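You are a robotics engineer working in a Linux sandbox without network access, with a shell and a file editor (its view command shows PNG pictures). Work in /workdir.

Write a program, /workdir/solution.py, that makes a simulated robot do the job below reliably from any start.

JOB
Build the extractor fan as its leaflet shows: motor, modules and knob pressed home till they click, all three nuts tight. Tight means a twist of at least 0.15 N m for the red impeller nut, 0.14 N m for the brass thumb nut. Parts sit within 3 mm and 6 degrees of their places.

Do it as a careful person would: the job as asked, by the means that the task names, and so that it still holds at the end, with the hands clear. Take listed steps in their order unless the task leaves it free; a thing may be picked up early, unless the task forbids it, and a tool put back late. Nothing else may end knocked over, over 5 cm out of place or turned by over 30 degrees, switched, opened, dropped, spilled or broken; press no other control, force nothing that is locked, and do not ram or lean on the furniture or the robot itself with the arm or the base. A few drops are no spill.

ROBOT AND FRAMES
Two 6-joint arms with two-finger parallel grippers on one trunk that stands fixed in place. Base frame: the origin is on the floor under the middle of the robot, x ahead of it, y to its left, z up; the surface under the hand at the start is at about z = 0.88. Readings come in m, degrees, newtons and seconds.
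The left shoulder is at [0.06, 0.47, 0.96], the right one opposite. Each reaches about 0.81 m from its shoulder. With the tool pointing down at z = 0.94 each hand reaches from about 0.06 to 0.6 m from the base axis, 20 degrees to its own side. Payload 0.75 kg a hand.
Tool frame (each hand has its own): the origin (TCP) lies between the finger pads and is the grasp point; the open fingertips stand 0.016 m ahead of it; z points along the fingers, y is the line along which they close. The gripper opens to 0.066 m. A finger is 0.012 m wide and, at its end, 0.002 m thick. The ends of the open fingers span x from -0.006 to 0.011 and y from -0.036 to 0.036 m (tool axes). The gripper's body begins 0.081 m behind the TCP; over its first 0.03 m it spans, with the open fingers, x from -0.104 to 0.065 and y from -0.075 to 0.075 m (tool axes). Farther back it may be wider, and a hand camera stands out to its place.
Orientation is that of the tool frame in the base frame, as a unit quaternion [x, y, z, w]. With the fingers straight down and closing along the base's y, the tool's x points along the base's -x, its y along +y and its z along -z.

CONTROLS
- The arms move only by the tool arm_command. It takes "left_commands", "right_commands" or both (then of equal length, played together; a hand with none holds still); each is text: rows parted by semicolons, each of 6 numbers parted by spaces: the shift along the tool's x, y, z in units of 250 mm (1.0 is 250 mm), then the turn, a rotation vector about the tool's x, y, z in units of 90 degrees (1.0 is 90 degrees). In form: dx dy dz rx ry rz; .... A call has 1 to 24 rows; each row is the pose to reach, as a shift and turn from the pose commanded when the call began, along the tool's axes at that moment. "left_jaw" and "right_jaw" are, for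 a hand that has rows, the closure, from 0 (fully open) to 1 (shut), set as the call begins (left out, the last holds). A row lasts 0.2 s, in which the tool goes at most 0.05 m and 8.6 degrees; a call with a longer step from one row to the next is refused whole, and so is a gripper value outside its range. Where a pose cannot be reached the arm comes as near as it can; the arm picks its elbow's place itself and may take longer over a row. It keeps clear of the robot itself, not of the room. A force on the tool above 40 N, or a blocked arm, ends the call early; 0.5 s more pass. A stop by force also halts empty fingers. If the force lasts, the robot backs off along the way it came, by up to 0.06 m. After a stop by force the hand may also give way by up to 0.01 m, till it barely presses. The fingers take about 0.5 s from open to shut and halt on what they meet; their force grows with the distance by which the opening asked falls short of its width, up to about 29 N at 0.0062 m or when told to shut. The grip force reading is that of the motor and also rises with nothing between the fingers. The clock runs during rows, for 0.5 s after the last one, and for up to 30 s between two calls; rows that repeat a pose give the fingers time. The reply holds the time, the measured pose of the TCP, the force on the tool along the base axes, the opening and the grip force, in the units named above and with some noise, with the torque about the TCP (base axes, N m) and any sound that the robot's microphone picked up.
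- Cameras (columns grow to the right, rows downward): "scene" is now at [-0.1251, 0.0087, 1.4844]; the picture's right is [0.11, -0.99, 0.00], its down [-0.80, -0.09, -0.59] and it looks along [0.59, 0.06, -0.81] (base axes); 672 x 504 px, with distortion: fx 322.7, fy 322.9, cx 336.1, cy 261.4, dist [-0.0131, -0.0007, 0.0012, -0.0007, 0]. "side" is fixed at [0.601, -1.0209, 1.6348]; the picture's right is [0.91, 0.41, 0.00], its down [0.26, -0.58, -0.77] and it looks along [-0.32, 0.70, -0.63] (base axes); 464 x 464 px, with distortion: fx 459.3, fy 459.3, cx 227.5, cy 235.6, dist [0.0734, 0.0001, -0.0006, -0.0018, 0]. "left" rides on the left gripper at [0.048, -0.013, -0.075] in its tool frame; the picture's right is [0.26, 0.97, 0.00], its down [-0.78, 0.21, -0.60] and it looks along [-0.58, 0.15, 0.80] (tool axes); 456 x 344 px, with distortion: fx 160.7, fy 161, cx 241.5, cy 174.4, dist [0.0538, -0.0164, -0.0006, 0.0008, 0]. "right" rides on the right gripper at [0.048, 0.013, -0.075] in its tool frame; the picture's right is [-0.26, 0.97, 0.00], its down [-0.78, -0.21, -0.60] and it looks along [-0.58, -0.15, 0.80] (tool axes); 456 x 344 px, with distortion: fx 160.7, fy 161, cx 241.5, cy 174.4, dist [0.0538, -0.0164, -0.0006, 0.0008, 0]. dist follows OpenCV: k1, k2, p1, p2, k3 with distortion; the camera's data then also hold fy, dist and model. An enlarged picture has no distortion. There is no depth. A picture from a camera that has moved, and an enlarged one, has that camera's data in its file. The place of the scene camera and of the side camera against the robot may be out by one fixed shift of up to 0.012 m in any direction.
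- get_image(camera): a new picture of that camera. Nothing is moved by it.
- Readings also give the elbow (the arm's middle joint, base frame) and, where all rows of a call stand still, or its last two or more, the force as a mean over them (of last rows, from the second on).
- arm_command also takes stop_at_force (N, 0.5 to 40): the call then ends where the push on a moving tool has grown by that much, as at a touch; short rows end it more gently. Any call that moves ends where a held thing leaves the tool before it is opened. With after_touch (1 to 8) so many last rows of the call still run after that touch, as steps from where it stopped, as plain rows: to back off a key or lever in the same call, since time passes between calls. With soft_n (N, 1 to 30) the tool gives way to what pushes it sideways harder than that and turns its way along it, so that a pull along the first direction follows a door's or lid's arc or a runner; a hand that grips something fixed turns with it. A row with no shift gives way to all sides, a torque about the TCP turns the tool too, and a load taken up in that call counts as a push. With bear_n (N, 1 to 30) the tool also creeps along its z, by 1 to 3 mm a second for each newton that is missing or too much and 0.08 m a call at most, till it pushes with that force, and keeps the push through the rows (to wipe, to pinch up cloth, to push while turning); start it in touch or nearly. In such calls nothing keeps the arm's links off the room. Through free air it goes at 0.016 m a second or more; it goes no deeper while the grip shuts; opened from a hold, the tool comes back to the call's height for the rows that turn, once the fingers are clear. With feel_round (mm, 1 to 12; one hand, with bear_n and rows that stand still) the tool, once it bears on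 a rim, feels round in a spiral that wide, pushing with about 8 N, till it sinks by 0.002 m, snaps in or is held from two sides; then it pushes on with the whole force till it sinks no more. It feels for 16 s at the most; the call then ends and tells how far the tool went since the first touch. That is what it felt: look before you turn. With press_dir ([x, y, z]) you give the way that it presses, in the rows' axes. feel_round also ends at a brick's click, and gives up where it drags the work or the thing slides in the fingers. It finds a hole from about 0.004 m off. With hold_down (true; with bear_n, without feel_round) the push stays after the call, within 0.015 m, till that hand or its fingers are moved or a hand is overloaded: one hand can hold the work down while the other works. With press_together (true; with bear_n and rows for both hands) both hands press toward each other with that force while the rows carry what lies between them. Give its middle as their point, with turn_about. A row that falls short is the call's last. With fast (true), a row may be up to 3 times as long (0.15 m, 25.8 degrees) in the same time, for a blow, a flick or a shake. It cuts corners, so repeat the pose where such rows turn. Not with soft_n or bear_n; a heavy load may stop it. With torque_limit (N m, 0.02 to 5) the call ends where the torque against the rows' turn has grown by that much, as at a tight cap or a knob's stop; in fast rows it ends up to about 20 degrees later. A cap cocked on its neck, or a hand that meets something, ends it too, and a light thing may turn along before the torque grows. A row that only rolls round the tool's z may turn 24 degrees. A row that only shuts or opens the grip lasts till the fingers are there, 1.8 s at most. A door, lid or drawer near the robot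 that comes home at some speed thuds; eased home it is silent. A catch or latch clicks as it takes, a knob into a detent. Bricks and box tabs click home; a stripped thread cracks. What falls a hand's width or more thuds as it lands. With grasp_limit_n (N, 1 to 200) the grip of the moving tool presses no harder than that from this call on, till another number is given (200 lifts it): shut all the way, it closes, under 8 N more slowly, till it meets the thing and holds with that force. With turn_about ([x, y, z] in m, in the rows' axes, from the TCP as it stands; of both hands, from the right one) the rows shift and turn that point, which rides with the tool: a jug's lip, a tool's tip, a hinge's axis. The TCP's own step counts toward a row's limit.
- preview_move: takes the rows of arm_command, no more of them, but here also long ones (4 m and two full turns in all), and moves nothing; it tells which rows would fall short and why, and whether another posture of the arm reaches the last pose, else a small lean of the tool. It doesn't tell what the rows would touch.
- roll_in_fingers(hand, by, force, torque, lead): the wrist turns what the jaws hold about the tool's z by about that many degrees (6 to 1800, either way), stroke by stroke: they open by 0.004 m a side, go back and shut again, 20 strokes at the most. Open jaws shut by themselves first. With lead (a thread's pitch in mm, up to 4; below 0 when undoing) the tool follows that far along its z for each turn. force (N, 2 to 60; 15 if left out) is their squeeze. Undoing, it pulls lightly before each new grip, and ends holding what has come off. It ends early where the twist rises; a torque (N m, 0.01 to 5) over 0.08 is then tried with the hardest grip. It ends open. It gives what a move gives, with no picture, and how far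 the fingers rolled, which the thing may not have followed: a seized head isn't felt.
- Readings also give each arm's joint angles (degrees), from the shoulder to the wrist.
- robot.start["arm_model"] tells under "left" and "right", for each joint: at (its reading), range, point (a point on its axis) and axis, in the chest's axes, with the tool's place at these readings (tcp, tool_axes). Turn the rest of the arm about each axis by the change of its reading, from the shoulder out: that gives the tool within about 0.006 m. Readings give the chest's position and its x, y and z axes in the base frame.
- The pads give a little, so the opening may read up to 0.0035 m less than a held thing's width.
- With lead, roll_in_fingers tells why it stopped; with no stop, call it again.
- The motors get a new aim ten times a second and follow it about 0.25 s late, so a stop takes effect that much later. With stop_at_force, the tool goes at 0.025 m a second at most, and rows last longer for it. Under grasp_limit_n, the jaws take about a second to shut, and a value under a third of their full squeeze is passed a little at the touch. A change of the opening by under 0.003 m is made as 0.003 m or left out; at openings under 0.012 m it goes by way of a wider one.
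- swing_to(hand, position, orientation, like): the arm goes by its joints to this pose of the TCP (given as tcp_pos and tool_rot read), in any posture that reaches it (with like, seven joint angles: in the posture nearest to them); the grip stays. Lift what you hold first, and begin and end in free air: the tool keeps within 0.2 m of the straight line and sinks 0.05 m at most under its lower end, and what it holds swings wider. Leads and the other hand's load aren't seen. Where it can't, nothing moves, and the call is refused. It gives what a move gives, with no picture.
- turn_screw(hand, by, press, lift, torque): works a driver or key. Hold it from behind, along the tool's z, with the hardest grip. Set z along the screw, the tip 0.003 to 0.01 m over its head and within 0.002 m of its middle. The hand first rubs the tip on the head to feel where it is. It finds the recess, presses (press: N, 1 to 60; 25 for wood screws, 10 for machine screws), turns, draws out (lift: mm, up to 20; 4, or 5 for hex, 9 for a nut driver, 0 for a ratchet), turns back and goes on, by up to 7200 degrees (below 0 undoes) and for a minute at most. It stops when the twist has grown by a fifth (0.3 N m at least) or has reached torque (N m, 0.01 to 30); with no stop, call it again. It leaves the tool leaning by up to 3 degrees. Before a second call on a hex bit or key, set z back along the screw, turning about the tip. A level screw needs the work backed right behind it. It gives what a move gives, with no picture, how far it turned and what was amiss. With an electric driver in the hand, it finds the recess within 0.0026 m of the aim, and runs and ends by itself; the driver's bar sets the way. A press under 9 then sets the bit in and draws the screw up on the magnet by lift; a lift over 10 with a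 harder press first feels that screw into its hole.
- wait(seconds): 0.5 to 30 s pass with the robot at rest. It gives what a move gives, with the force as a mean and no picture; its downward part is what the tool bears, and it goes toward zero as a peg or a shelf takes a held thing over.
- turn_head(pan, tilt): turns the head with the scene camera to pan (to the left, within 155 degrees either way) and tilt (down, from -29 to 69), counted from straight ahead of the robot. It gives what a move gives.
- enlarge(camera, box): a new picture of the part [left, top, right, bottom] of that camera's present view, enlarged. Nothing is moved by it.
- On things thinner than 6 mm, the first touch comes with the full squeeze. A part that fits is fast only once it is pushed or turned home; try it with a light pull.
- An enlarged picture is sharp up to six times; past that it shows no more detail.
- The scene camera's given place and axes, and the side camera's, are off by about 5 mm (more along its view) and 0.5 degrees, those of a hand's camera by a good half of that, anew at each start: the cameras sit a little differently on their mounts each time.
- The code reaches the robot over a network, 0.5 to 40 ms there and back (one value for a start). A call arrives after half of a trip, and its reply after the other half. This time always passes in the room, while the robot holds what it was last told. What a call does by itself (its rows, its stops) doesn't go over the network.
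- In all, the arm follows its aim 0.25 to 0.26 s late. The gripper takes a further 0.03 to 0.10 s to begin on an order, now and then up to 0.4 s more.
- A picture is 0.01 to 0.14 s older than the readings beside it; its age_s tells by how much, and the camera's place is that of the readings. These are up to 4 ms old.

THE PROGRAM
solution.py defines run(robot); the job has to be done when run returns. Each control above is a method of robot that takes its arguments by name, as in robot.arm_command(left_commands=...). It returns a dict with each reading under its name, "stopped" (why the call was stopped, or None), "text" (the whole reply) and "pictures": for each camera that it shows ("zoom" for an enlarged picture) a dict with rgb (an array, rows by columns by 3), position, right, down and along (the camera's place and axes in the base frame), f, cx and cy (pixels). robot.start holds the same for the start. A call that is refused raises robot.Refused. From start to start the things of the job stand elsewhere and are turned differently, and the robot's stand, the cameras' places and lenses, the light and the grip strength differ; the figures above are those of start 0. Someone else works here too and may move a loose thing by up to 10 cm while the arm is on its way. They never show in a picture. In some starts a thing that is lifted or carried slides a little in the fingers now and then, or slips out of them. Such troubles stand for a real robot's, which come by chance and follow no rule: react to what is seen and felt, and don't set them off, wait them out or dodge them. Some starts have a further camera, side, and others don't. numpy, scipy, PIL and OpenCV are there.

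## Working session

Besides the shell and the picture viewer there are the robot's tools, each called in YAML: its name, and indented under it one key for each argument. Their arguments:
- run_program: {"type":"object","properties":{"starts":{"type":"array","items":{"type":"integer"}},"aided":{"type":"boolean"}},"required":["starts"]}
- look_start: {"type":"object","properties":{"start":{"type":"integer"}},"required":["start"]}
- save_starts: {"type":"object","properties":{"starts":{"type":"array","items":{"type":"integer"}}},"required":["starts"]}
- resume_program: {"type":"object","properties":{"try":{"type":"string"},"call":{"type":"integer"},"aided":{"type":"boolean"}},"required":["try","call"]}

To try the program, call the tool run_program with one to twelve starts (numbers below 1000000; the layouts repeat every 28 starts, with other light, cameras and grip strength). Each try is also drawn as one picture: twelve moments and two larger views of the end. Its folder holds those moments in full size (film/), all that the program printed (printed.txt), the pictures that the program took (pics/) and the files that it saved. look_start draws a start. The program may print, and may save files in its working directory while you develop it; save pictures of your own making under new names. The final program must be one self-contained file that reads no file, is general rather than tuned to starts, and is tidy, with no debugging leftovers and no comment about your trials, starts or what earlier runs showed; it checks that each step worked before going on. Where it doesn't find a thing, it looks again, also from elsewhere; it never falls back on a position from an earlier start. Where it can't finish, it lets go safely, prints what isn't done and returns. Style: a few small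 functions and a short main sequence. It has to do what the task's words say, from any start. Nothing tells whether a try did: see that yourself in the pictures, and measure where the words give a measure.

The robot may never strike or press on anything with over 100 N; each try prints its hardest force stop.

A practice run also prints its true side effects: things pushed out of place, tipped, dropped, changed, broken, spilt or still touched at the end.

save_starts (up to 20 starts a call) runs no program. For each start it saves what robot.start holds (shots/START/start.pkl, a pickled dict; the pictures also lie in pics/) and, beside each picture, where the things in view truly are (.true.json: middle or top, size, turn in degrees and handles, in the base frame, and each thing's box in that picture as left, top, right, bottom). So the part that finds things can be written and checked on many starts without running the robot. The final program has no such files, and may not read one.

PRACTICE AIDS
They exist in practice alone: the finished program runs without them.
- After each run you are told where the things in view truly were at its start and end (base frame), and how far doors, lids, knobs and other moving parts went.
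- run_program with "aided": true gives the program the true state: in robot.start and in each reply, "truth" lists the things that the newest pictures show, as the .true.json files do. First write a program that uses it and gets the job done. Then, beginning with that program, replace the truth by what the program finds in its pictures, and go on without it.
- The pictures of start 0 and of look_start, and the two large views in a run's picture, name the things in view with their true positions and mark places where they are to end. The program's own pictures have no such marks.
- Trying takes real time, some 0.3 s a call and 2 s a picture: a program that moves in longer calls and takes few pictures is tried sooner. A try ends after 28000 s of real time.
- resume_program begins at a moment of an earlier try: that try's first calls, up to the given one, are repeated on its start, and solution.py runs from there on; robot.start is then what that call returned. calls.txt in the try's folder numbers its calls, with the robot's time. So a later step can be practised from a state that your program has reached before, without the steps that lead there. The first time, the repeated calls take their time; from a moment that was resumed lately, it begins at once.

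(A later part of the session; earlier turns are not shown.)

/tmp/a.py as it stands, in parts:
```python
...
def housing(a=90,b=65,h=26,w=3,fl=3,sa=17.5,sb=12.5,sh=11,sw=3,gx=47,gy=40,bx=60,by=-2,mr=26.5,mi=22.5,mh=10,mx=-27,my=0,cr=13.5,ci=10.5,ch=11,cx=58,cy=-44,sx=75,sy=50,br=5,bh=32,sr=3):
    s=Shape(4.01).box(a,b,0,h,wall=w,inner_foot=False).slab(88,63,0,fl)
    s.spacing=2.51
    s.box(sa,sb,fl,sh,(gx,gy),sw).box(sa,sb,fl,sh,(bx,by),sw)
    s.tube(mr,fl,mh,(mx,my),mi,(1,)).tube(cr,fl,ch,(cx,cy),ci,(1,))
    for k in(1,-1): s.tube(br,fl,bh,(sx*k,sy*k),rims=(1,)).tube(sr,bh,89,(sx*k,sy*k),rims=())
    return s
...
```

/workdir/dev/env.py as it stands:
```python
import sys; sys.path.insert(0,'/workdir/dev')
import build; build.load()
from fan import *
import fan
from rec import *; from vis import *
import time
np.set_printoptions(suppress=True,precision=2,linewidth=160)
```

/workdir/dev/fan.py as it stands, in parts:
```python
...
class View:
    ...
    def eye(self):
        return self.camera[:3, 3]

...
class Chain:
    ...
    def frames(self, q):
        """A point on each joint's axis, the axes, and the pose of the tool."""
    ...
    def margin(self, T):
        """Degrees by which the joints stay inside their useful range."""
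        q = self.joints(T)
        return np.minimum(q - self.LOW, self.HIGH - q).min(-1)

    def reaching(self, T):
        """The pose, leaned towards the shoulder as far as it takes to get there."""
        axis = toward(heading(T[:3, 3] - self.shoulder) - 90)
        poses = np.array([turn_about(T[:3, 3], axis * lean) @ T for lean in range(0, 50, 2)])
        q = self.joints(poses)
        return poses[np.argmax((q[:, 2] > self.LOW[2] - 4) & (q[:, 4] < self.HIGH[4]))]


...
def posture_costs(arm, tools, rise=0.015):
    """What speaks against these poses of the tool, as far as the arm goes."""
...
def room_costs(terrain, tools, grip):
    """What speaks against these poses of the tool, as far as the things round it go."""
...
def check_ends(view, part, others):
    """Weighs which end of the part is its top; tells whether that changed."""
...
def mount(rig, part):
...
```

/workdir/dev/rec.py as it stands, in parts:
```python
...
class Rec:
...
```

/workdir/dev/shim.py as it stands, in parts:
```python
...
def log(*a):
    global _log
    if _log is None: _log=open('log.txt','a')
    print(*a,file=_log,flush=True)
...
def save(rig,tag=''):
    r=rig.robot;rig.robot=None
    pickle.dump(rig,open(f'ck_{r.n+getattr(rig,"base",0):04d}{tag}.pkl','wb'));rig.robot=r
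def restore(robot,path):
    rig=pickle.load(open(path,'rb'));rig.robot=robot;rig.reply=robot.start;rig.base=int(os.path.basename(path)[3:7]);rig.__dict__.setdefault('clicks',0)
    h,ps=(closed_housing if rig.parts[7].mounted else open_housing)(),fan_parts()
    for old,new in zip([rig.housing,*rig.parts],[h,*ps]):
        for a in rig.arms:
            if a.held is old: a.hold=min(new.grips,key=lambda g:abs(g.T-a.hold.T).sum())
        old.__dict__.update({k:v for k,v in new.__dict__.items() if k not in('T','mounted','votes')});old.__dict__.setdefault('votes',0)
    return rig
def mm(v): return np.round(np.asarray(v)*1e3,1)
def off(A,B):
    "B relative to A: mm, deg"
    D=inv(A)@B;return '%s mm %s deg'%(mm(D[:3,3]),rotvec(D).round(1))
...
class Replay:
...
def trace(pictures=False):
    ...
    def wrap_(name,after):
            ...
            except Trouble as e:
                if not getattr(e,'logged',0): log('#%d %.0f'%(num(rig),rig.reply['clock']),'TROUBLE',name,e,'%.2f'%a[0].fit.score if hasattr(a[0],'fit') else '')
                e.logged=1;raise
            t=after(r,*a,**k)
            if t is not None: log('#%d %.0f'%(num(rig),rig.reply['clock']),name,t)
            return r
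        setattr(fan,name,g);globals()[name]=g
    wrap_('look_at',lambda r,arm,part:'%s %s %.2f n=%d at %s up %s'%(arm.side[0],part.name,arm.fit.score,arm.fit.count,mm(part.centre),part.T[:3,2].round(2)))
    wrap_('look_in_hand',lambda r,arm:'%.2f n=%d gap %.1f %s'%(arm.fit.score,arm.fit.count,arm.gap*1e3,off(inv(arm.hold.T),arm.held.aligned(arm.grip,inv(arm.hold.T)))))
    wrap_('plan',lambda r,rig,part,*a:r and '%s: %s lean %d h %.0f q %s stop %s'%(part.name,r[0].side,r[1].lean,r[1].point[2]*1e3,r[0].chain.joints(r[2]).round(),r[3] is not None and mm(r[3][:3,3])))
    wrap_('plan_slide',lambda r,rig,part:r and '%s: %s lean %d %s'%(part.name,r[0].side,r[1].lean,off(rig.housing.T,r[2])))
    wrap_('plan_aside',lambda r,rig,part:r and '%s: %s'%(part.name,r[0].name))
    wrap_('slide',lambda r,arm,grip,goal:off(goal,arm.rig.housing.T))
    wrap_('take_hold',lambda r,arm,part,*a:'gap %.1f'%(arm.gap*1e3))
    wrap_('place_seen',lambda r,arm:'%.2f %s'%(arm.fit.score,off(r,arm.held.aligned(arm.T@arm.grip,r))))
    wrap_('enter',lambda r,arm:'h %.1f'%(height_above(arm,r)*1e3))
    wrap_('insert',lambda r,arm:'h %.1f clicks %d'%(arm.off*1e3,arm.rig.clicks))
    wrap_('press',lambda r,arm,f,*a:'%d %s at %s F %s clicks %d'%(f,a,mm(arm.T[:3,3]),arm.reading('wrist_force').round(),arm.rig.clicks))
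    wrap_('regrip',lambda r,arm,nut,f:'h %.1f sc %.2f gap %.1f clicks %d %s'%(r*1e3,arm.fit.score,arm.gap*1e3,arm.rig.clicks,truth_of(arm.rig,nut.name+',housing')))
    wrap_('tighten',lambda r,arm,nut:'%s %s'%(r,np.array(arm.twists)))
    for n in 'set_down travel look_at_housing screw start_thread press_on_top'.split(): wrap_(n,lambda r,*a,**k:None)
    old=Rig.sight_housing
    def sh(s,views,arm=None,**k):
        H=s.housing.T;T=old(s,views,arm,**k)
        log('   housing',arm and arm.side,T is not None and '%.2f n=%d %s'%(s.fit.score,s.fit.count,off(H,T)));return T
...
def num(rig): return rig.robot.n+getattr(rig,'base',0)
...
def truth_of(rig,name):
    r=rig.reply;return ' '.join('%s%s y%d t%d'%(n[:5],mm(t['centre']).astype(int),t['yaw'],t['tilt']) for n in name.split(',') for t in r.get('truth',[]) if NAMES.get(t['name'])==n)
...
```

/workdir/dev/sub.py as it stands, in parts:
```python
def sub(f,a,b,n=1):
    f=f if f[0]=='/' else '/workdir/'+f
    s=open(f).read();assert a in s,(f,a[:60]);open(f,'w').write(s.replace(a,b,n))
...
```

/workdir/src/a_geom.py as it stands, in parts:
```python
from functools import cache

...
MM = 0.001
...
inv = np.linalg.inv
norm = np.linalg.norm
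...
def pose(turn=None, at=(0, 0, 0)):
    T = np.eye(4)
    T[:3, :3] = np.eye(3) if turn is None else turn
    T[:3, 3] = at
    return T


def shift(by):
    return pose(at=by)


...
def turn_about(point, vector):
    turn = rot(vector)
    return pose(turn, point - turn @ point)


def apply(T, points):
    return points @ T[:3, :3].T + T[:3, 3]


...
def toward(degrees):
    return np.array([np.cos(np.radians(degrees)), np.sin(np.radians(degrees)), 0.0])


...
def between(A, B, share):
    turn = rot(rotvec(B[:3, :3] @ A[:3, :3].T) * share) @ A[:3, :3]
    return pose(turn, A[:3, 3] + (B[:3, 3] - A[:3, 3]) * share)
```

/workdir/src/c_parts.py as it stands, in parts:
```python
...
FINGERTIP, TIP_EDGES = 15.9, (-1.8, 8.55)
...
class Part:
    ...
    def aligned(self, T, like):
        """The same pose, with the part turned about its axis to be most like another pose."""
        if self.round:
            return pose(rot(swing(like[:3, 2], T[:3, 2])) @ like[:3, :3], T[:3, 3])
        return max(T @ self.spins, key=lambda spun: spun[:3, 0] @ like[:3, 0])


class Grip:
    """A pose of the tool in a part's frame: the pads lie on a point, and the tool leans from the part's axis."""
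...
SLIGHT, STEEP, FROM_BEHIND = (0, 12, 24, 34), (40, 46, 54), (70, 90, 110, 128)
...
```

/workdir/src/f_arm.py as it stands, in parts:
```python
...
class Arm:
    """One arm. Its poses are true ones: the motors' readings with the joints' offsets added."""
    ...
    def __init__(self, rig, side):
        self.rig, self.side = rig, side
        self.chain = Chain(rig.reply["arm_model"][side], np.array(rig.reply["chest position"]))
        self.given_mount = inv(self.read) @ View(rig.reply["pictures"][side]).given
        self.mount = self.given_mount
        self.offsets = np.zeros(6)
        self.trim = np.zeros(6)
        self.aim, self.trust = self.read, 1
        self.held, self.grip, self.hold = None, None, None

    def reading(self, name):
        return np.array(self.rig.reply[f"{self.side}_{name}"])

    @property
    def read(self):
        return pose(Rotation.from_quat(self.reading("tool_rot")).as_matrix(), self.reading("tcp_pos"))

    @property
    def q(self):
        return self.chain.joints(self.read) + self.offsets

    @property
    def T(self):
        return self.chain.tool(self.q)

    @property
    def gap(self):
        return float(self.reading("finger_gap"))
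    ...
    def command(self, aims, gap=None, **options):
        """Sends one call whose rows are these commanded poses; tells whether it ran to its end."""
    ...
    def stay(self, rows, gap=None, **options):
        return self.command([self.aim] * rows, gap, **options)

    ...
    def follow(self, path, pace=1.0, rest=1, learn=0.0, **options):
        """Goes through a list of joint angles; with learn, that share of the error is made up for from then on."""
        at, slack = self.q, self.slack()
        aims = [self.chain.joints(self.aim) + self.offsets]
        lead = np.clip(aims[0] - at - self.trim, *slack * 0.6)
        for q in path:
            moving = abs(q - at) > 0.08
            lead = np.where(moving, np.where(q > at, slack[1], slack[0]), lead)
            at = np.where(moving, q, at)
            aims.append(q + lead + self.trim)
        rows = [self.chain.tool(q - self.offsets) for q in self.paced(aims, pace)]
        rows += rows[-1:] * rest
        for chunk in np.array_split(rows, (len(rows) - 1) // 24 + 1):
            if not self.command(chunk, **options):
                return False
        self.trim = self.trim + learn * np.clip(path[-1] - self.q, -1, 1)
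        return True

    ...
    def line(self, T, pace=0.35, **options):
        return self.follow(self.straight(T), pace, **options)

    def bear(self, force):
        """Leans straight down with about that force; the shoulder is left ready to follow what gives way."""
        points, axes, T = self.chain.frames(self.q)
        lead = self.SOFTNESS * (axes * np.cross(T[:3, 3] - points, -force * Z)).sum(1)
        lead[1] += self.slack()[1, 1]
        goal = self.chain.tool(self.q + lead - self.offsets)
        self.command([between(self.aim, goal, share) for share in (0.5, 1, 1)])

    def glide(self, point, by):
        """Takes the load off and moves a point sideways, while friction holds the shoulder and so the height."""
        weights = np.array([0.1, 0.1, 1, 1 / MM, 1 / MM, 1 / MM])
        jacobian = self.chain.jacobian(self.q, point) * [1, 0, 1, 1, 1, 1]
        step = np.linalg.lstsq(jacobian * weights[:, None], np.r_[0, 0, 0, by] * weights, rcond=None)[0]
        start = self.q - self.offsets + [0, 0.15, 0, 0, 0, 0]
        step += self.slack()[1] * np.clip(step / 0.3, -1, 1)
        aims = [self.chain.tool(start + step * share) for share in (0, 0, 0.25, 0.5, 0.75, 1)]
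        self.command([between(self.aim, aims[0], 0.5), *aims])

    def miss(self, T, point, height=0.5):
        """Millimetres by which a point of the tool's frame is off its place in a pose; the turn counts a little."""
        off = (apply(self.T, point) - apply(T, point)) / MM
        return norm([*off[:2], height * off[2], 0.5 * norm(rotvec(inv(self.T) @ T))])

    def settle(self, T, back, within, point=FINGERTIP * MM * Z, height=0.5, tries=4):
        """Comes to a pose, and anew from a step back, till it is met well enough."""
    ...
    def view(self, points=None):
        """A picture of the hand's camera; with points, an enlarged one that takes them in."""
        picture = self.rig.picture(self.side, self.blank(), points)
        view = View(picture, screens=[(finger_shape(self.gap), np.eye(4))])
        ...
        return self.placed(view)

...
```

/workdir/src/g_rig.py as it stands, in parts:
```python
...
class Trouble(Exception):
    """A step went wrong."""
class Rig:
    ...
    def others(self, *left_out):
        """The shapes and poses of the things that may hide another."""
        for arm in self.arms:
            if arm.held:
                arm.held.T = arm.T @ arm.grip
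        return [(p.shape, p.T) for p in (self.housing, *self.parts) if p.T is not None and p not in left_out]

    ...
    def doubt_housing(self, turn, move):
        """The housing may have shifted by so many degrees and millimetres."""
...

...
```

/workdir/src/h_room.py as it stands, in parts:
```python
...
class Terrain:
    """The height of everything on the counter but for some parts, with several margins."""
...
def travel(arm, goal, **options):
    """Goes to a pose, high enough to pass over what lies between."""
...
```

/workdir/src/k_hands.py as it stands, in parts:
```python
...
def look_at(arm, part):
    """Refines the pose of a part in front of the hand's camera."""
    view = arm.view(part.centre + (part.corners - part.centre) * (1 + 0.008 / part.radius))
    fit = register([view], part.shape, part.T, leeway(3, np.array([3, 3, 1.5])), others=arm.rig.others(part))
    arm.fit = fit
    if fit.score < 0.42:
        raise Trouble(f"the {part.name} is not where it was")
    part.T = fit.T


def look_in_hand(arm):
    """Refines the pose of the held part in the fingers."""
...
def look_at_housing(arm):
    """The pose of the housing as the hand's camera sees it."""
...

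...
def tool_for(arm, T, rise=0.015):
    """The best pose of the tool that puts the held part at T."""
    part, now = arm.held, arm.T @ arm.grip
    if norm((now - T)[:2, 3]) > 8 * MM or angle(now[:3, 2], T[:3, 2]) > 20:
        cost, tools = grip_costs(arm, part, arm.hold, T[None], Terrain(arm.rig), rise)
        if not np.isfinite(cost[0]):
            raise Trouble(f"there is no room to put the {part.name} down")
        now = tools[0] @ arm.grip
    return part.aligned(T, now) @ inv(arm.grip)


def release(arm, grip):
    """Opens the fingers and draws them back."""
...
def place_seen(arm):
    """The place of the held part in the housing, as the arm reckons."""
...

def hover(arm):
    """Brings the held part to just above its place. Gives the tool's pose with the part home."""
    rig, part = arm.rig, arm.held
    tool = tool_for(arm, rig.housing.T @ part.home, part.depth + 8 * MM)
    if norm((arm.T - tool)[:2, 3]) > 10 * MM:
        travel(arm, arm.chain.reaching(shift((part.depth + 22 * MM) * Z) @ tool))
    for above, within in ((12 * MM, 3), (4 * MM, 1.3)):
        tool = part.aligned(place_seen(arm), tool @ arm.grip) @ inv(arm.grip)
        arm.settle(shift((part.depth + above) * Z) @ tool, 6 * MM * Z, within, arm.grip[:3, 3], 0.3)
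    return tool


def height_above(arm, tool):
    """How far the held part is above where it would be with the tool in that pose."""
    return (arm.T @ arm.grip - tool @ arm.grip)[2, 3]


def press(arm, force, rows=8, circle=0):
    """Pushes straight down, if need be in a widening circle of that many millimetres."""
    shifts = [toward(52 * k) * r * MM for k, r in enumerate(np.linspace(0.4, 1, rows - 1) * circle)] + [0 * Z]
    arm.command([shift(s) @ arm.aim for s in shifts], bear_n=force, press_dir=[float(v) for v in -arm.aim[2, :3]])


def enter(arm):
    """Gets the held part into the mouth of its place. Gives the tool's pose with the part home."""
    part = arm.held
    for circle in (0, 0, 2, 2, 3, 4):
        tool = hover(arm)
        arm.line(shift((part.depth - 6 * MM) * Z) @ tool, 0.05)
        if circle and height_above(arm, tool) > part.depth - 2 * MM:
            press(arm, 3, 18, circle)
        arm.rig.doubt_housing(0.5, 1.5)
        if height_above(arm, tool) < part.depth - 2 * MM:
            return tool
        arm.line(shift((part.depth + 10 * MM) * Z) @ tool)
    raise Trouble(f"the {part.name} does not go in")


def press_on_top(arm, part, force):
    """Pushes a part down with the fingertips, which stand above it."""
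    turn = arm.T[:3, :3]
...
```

```bash
cd /workdir
python - <<'E'
import sys;sys.path.insert(0,'/workdir/dev')
from sub import *
f='src/f_arm.py'
between(f,'    def bear(self','    def miss(self','''    def bear(self, force):
        """Leans straight down with about that force; the shoulder is left ready to follow what gives way."""
        points, axes, T = self.chain.frames(self.q)
        lead = self.SOFTNESS * (axes * np.cross(T[:3, 3] - points, -force * Z)).sum(1)
        lead[1] += self.slack()[1, 1]
        goal = self.chain.tool(self.q + lead - self.offsets)
        self.command([between(self.aim, goal, share) for share in (*np.linspace(0, 1, 3 + int(force / 8))[1:], 1)])

    def glide(self, point, by):
        """Takes the load off and moves a point sideways, while friction holds the shoulder and so the height."""
        weights = np.array([0.1, 0.1, 1, 1 / MM, 1 / MM, 1 / MM])
        jacobian = self.chain.jacobian(self.q, point) * [1, 0, 1, 1, 1, 1] * weights[:, None]
        step = np.linalg.solve(jacobian.T @ jacobian + 0.05 * np.eye(6), jacobian.T @ (np.r_[0, 0, 0, by] * weights))
        step += self.slack()[1] * np.clip(step / 0.3, -1, 1)
        start = self.q - self.offsets + [0, 0.15, 0, 0, 0, 0]
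        aims = [self.chain.tool(start + step * share) for share in (0, 0, 0.25, 0.5, 0.75, 1)]
        self.command([between(self.aim, aims[0], 0.5), *aims])

''')
sub(f,'        at, slack = self.q, self.slack()\n','''        if path[-1][4] < 6:
            raise Trouble(f"the {self.side} wrist can't bend that way")
        at, slack = self.q, self.slack()
''')
sub(f,'        self.held, self.grip, self.hold = None, None, None\n','        self.held, self.grip = None, None\n')
sub(f,'''    @property
    def gap(self):''','''    @property
    def load(self):
        """The pose of the held part in the tool's frame."""
        return inv(self.grip.T)

    @property
    def gap(self):''')
import re
for g in('g_rig','h_room','k_hands','l_nuts'):
    s=open(f'/workdir/src/{g}.py').read();s=s.replace('inv(arm.grip)','arm.GRIP.T').replace('arm.grip','arm.load').replace('arm.hold','arm.grip').replace('arm.GRIP','arm.grip');open(f'/workdir/src/{g}.py','w').write(s)
sub('src/a_geom.py','from functools import cache','from copy import copy\nfrom functools import cache')
sub('src/c_parts.py','''* MM)


SLIGHT''','''* MM)

    def at(self, T):
        """This grip as it really came out."""
        grip = copy(self)
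        grip.T = T
        return grip


SLIGHT''')
f='src/k_hands.py'
sub(f,'    arm.load = inv(view.tool) @ fit.T\n','    arm.grip = arm.grip.at(inv(fit.T) @ view.tool)\n')
sub(f,'arm.held, arm.load, arm.grip = part, inv(arm.T) @ before, grip','arm.held, arm.grip = part, grip.at(inv(before) @ arm.T)')
sub(f,'''    part.T = fit.T
''','''    part.T = fit.T
    if check_ends(view, part, arm.rig.others(part)):
        raise Trouble(f"the {part.name} lies the other way round")
''')
between(f,'def hover(arm)',None,'''def hover(arm):
    """Brings the held part to just above its place. Gives the tool's pose with the part home."""
    rig, part = arm.rig, arm.held
    tool = tool_for(arm, rig.housing.T @ part.home, part.depth + 8 * MM)
    if norm((arm.T @ arm.load - tool @ arm.load)[:2, 3]) > 10 * MM:
        travel(arm, arm.chain.reaching(shift((part.depth + 22 * MM) * Z) @ tool))
    for above, within in ((12 * MM, 3), (5 * MM, 1.3)):
        tool = part.aligned(place_seen(arm), tool @ arm.load) @ arm.grip.T
        if arm.chain.margin(tool) < -5:
            raise Trouble(f"the {part.name} does not reach its place in this grip")
        arm.settle(shift((part.depth + above) * Z) @ tool, 6 * MM * Z, within, arm.load[:3, 3], 0.3)
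    return tool


def height_above(arm, tool):
    """How far the held part is above where it would be with the tool in that pose."""
    return (arm.T @ arm.load - tool @ arm.load)[2, 3]


def dip_in(arm, tool, attempt):
    """Tilts the held part so that an edge catches at the mouth of its place, and glides it up to that catch."""
    part = arm.held
    tilt, inset = (-8, 2 * MM) if part.name in ("impeller", "knob") else (8, 3.5 * MM)
    mouth = shift(part.depth * Z) @ tool @ arm.load
    ways = [mouth[:3, :3] @ toward(corner) for corner in (50, 230, 130, 310)]
    tools = np.array([shift(-inset * way) @ turn_about(mouth[:3, 3], tilt * np.cross(Z, way)) @ mouth @ arm.grip.T
                      for way in ways])
    cost = posture_costs(arm, tools, 5 * MM) + room_costs(Terrain(arm.rig), tools, arm.grip)
    if not np.isfinite(cost).any():
        return tool
    k = np.argsort(cost)[attempt % np.isfinite(cost).sum()]
    arm.line(shift(5 * MM * Z) @ tools[k], 0.15)
    arm.line(shift(-2 * MM * Z) @ tools[k], 0.05)
    arm.glide((arm.T @ arm.load)[:3, 3], (2 * inset + MM) * ways[k])
    arm.line(shift((ways[k] - 4 * Z) * MM) @ arm.T, 0.05)
    return shift([*(arm.T @ arm.load - mouth)[:2, 3], 0]) @ tool


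def enter(arm):
    """Gets the held part into the mouth of its place. Gives the tool's pose with the part home."""
    rig, part, clicks = arm.rig, arm.held, arm.rig.clicks
    for attempt in range(12):
        tool = hover(arm)
        if len(part.spins) == 2 or attempt % 2 and part.radius < 0.06:
            tool = dip_in(arm, tool, attempt // 2)
        for sunk in (3.5 * MM, 7 * MM):
            arm.line(shift((part.depth - sunk) * Z) @ tool, 0.07)
            short = height_above(arm, tool) > part.depth - sunk / 2 + MM
            if short:
                break
        rig.doubt_housing(1.5, 3)
        if not short or rig.clicks > clicks:
            return tool
        arm.line(shift(12 * MM * Z) @ arm.T)
    raise Trouble(f"the {part.name} does not go in")


def press(arm, clicks):
    """Leans down harder and harder till so many clicks have been heard."""
    for force in (12, 20, 26, 30):
        if arm.rig.clicks < clicks:
            arm.bear(force)


def press_on_top(arm, part, clicks):
    """Pushes a part down with the fingertips, which stand above it."""
    turn = arm.T[:3, :3]
    tip = min((np.array([x, 0, FINGERTIP]) * MM for x in TIP_EDGES), key=lambda point: turn[2] @ point)
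    tool = pose(turn, apply(look_at_housing(arm) @ part.home, part.top * Z) - turn @ tip)
    arm.line(shift(16 * MM * Z) @ tool)
    arm.stay(4, part.straddle)
    arm.settle(shift(7 * MM * Z) @ tool, 5 * MM * Z, 1.5, tip)
    arm.line(tool, 0.1)
    press(arm, clicks)
    arm.line(shift(16 * MM * Z) @ tool)


def insert(arm):
    """Lowers the held part into its place, and presses it till it clicks if it is one that does."""
    rig, part = arm.rig, arm.held
    clicks = rig.clicks + (part.fixing == "click")
    tool = enter(arm)
    if part.fixing:
        press(arm, clicks)
    else:
        arm.line(shift(-MM * Z) @ tool, 0.08)
        arm.bear(5)
    arm.off = height_above(arm, tool)
    release(arm, arm.grip)
    for _ in range(2):
        if rig.clicks < clicks:
            press_on_top(arm, part, clicks)
    if rig.clicks < clicks:
        raise Trouble(f"the {part.name} does not click")


''')
f='dev/shim.py'
between(f,"    wrap_('look_in_hand'","    wrap_('plan',","""    def lih(r,arm):
        N=inv(arm.grip.nominal);return '%.2f n=%d gap %.1f %s'%(arm.fit.score,arm.fit.count,arm.gap*1e3,off(N,arm.held.aligned(arm.load,N)))
    wrap_('look_in_hand',lih)
    at=Grip.at
    def at2(s,T):
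        g=at(s,T);g.nominal=getattr(s,'nominal',s.T);return g
    Grip.at=at2
    wrap_('height_above',lambda r,arm,tool:'%s'%mm((arm.T@arm.load-tool@arm.load)[:3,3]))
    wrap_('dip_in',lambda r,arm,tool,k:'%s'%mm((r-tool)[:2,3]))
""")
sub(f,'arm.T@arm.grip,r','arm.T@arm.load,r')
sub(f,"wrap_('height_above'","wrap_('height_above'")
sub(f,"    wrap_('enter',lambda r,arm:'h %.1f'%(height_above(arm,r)*1e3))\n","    wrap_('enter',lambda r,arm:'')\n")
sub(f,"""        for a in rig.arms:
            if a.held is old: a.hold=min(new.grips,key=lambda g:abs(g.T-a.hold.T).sum())
""","")
E
grep -n "arm.load\|arm.grip" src/l_nuts.py src/g_rig.py src/h_room.py
cat > solution.py <<'E'
exec(open('/workdir/dev/env.py').read())
import shim
from shim import *
def run(robot):
    robot=Rec(robot);rig=restore(robot,glob.glob('/workdir/runs/023_start5/ck_*_humi.pkl')[0]);trace()
    for p in rig.parts:
        if p.mounted: continue
        try: fan.mount(rig,p)
        except Trouble as e:
            print('#%d'%num(rig),e);save(rig,'_fail');return
        save(rig,'_'+p.name[:4]);log('DONE',p.name,truth_of(rig,p.name+',housing'))
    print('done',rig.reply['clock'])
E
python -c "exec(open('/workdir/dev/env.py').read());import shim;shim.trace()"; ls runs/023_start5/*.pkl
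```

```text
src/l_nuts.py:55:    roll(arm, max(arm.q[5] - STROKE, -120), 8, arm.load, torque_limit=0.1)
src/l_nuts.py:56:    nut.T, arm.held = arm.T @ arm.load, None
src/g_rig.py:47:                arm.held.T = arm.T @ arm.load
src/h_room.py:70:        points = np.vstack([points, apply(arm.load, arm.held.coarse)])
runs/023_start5/ck_0027.pkl
runs/023_start5/ck_0053_duct.pkl
runs/023_start5/ck_0093_moto.pkl
runs/023_start5/ck_0118_impe.pkl
runs/023_start5/ck_0253_red .pkl
runs/023_start5/ck_0318_humi.pkl
runs/023_start5/ck_0355_fail.pkl
runs/023_start5/log.pkl
```

resume_program:
  try: "023_start5"
  call: 318
  aided: true

```text
start 5: the program ran to its end; ended at 649 s after 136 calls; force stops 0; side effects: xf capacitor is still touched; picture: runs/028_start5/film.png
truly, at the start (base frame, m): fan housing middle [0.332, 0.02, 0.934], turned -90.0 degrees; grey duct ring middle [0.377, -0.155, 0.913], turned -90.0 degrees; black impeller middle [0.384, -0.284, 0.903], turned -90.0 degrees; fan cover middle [0.342, 0.351, 0.922], turned 31.0 degrees; fan motor middle [0.255, -0.277, 0.911], turned -84.0 degrees; red impeller nut middle [0.269, -0.118, 0.897], turned -54.0 degrees; blue timer module middle [0.387, 0.155, 0.931], turned -90.0 degrees; green humidity module middle [0.464, 0.106, 0.894], turned -65.0 degrees; yellow capacitor middle [0.243, -0.006, 0.899], turned 99.0 degrees; brass thumb nut middle [0.229, -0.211, 0.895], turned -125.0 degrees; brass thumb nut middle [0.457, -0.246, 0.886], turned -9.0 degrees; blue timer knob middle [0.226, -0.337, 0.896], turned 170.0 degrees; fan parts board middle [0.332, 0.01, 0.884], turned -90.0 degrees; toothbrush middle [0.471, -0.035, 0.888], turned -92.0 degrees; toothbrush middle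 [0.504, -0.025, 0.888], turned -88.0 degrees; tooth mug middle [0.494, 0.165, 0.928], turned 0.0 degrees
truly, at the end (base frame, m): fan housing middle [0.341, 0.023, 0.934], turned -91.0 degrees; grey duct ring middle [0.342, 0.049, 0.917], turned -30.0 degrees; black impeller middle [0.341, 0.05, 0.931], turned -4.0 degrees; fan cover middle [0.342, 0.351, 0.922], turned 31.0 degrees; fan motor middle [0.342, 0.05, 0.924], turned 162.0 degrees; red impeller nut middle [0.342, 0.05, 0.953], turned -116.0 degrees; blue timer module middle [0.387, 0.155, 0.931], turned -90.0 degrees; green humidity module middle [0.38, -0.025, 0.915], turned -91.0 degrees; yellow capacitor middle [0.294, -0.037, 0.933], turned -44.0 degrees; brass thumb nut middle [0.229, -0.211, 0.895], turned -125.0 degrees; brass thumb nut middle [0.457, -0.246, 0.886], turned -9.0 degrees; blue timer knob middle [0.226, -0.337, 0.896], turned 170.0 degrees; fan parts board middle [0.332, 0.01, 0.884], turned -90.0 degrees; toothbrush middle [0.471, -0.035, 0.888], turned -92.0 degrees; toothbrush middle [0.504, -0.025, 0.888], turned -88.0 degrees; dental retainer middle [0.489, -0.2, 0.885], turned 0.0 degrees
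truly, parts that move: ultraviolet steriliser start button slides from 0 (shut) to 3 (open) mm: -0 at the start, -0 to -0 on the way, -0 at the end; ultrasonic cleaner start button slides from 0 (shut) to 3 (open) mm: -0 at the start, -0 to -0 on the way, -0 at the end; counter top left drawer slides from 0 (shut) to 391 (open) mm: 0 at the start, 0 to 0 on the way, 0 at the end; electric toothbrush button slides from 0 (shut) to 3 (open) mm: -0 at the start, -0 to -0 on the way, -0 at the end
#454 the capacitor does not go in
```

```bash
cd /workdir && grep -vE 'settle|   housing' runs/028_start5/log.txt | cut -c1-140 | head -120
```

```text
#318 456 plan capacitor: right lean 34 h 33 q [ 90.  28.  97. -64.  65. 117.] stop False
#321 475 look_at r capacitor 0.71 n=179 at [239.7  -4.2 898. ] up [-0.99 -0.15  0.  ]
#323 477 look_at r capacitor 0.69 n=177 at [240.2  -4.  897.9] up [-0.99 -0.15 -0.  ]
#325 481 take_hold gap 18.1
#328 483 look_in_hand 0.50 n=96 gap 18.1 [ 1.8 -2.8 -0.7] mm [-4.3 -0.6 -0. ] deg
#330 488 look_in_hand 0.52 n=96 gap 18.1 [ 1.7 -2.7 -0.8] mm [-4.3 -0.4 -0. ] deg
#331 488 place_seen 0.52 [-3.1 -3.1 28.3] mm [-0.4  0.3 -0. ] deg
#333 490 look_in_hand 0.53 n=96 gap 18.1 [ 1.7 -2.7 -0.7] mm [-4.3 -0.4  0. ] deg
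#334 490 place_seen 0.53 [-0.5 -0.  19.5] mm [0.  0.3 0. ] deg
#336 493 height_above [-0.  -0.4  6.5]
#338 494 look_in_hand 0.56 n=95 gap 18.1 [ 1.7 -0.7 -0.6] mm [-1.4 -0.3 -0. ] deg
#339 494 place_seen 0.56 [ 0.5  1.  17. ] mm [2.4 1.6 0. ] deg
#341 497 look_in_hand 0.54 n=95 gap 18.1 [ 1.7 -0.7 -0.6] mm [-1.3 -0.3 -0. ] deg
#342 497 place_seen 0.54 [ 1.6  0.3 19.4] mm [ 0.2 -0.1  0. ] deg
#349 511 dip_in [1.  2.1]
#350 515 height_above [0.3 0.7 7.3]
#352 516 look_in_hand 0.54 n=96 gap 18.1 [ 1.9 -0.7 -0.5] mm [-1.2 -0.6 -0. ] deg
#353 516 place_seen 0.54 [-1.8  0.2 18.4] mm [ 0.6 -0.2 -0. ] deg
#355 518 look_in_hand 0.52 n=95 gap 18.1 [ 1.9 -0.7 -0.6] mm [-1.2 -0.7 -0. ] deg
#356 518 place_seen 0.52 [-0.7 -0.  19.9] mm [ 0.3 -0.  -0. ] deg
#358 522 height_above [0.3 0.5 6.7]
#360 524 look_in_hand 0.54 n=95 gap 18.1 [ 2.  -0.6 -0.6] mm [-1.2 -0.8 -0. ] deg
#361 524 place_seen 0.54 [ 0.7 -1.  18.1] mm [-0.3 -0.1 -0. ] deg
#363 525 look_in_hand 0.53 n=95 gap 18.1 [ 1.9 -0.6 -0.6] mm [-1.1 -0.7 -0. ] deg
#364 525 place_seen 0.53 [ 1.2  0.6 17.2] mm [-0.1 -0.2 -0. ] deg
#369 537 dip_in [-0.9 -1.9]
#370 541 height_above [0.3 0.4 6.7]
#372 542 look_in_hand 0.52 n=95 gap 18.1 [ 2.2 -0.6 -0.6] mm [-1.1 -1.2 -0. ] deg
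#373 542 place_seen 0.52 [ 2.7 -1.  19.1] mm [-0.1  0.   0. ] deg
#375 544 look_in_hand 0.57 n=121 gap 18.1 [ 2.1 -0.1 -0.7] mm [-0.4 -1.   0. ] deg
#376 544 place_seen 0.57 [ 0.2  0.7 19.5] mm [0.5 0.6 0. ] deg
#378 548 height_above [0.3 1.1 6.4]
#380 549 look_in_hand 0.54 n=95 gap 18.1 [ 2.1 -0.1 -0.6] mm [-0.4 -1.  -0. ] deg
#381 549 place_seen 0.54 [-0.5 -1.6 17.2] mm [-0.5  0.1  0. ] deg
#383 551 look_in_hand 0.55 n=95 gap 18.1 [ 2.1 -0.1 -0.5] mm [-0.4 -1.  -0. ] deg
#384 551 place_seen 0.55 [ 0.5 -1.  17.7] mm [-0.2  0.1 -0. ] deg
#389 562 dip_in [2.1 3.3]
#390 566 height_above [-0.1  1.3  6.7]
#392 567 look_in_hand 0.60 n=121 gap 18.1 [ 2.2 -0.1 -0.5] mm [-0.3 -1.2 -0. ] deg
#393 567 place_seen 0.60 [-1.1  1.4 17.3] mm [ 0.5 -0.1  0. ] deg
#395 569 look_in_hand 0.61 n=121 gap 18.1 [ 2.2 -0.1 -0.6] mm [-0.3 -1.3 -0. ] deg
#396 569 place_seen 0.61 [-0.9 -0.5 19. ] mm [ 0.1 -0.1  0. ] deg
#398 573 height_above [-0.8  0.6  6.8]
#400 574 look_in_hand 0.59 n=121 gap 18.1 [ 2.2 -0.1 -0.7] mm [-0.3 -1.3 -0. ] deg
#401 574 place_seen 0.59 [ 0.2 -2.  17.2] mm [-0.9  0.1 -0. ] deg
#403 576 look_in_hand 0.56 n=121 gap 18.1 [ 2.2 -0.  -0.7] mm [-0.2 -1.2 -0. ] deg
#404 576 place_seen 0.56 [ 0.7  0.1 18.3] mm [-0.1  0.1 -0. ] deg
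#409 587 dip_in [-0.3  1.6]
#410 591 height_above [0.3 0.6 6.5]
#412 592 look_in_hand 0.57 n=122 gap 18.1 [ 2.9 -0.  -0.5] mm [-0.2 -2.4 -0. ] deg
#413 592 place_seen 0.57 [-0.1  0.1 17.7] mm [ 0.6 -1.1  0. ] deg
#415 594 look_in_hand 0.57 n=122 gap 18.1 [ 3.  -0.  -0.5] mm [-0.2 -2.5 -0. ] deg
#416 594 place_seen 0.57 [-0.  -0.5 19.6] mm [ 0.5 -0.3  0. ] deg
#418 598 height_above [-0.   0.8  6.5]
#420 600 look_in_hand 0.58 n=122 gap 18.1 [ 3.  -0.  -0.6] mm [-0.2 -2.5  0. ] deg
#421 600 place_seen 0.58 [ 0.1 -1.5 16.4] mm [-0.7  0.3  0. ] deg
#423 601 look_in_hand 0.56 n=122 gap 18.1 [ 2.9  0.  -0.6] mm [-0.1 -2.5 -0. ] deg
#424 601 place_seen 0.56 [ 0.8 -0.9 18.3] mm [-0.3  0.3 -0. ] deg
#429 614 dip_in [2.  0.8]
#430 617 height_above [-0.3 -0.2  6. ]
#431 618 height_above [-0.2 -0.1  6. ]
#433 620 look_in_hand 0.58 n=122 gap 18.1 [ 2.9 -0.  -0.5] mm [-0.2 -2.4  0. ] deg
#434 620 place_seen 0.58 [-0.2 -0.2 18. ] mm [-0.3  0.2  0. ] deg
#436 622 look_in_hand 0.59 n=122 gap 18.1 [ 2.9 -0.  -0.5] mm [-0.2 -2.4 -0. ] deg
#437 622 place_seen 0.59 [-0.3 -0.1 18.1] mm [-0.1  0.2 -0. ] deg
#441 628 height_above [0.3 0.9 6.8]
#443 630 look_in_hand 0.60 n=122 gap 18.1 [ 2.9 -0.  -0.5] mm [-0.2 -2.4 -0. ] deg
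#444 630 place_seen 0.60 [-0.5 -0.5 15.8] mm [-0.3  0.1  0. ] deg
#446 631 look_in_hand 0.59 n=122 gap 18.1 [ 2.9  0.  -0.5] mm [-0.1 -2.4 -0. ] deg
#447 631 place_seen 0.59 [-0.5 -0.6 16.4] mm [-0.3  0.   0. ] deg
#452 644 dip_in [-3.5 -2.4]
#453 648 height_above [0.6 0.2 6.9]
#454 649 TROUBLE enter the capacitor does not go in 0.59
```

```bash
cd /workdir && wc -l src/*.py dev/*.py && ls runs | tail -20
```

```text
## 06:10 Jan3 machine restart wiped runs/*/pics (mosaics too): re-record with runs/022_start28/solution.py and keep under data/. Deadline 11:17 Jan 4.
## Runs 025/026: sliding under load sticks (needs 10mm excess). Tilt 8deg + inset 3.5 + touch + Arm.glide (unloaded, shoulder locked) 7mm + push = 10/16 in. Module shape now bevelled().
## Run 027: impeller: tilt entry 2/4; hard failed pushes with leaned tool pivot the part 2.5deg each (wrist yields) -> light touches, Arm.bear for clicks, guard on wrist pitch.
    75 src/a_geom.py
   154 src/b_shape.py
   216 src/c_parts.py
   207 src/d_view.py
    68 src/e_kin.py
   161 src/f_arm.py
    96 src/g_rig.py
   130 src/h_room.py
   184 src/i_plan.py
    24 src/j_find.py
   226 src/k_hands.py
    86 src/l_nuts.py
    31 src/m_job.py
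    36 dev/b0.py
    35 dev/b1.py
     9 dev/build.py
    32 dev/bundle.py
     9 dev/calls.py
     7 dev/env.py
    21 dev/exp_first.py
  1658 dev/fan.py
    19 dev/fric.py
    42 dev/m1.py
    47 dev/m2.py
    30 dev/mosaic.py
    22 dev/noise.py
    27 dev/noise2.py
    33 dev/noise3.py
     8 dev/pics.py
    43 dev/rec.py
   147 dev/shim.py
    24 dev/simplan.py
     5 dev/sub.py
    29 dev/top.py
    20 dev/vis.py
  3961 total
017_start0
018_start0
019_start0
020_start0
021_start0
022_start28
022_start29
022_start30
022_start31
022_start32
022_start36
022_start37
022_start39
023_start0
023_start5
024_start0
025_start0
026_start0
027_start0
028_start5
```

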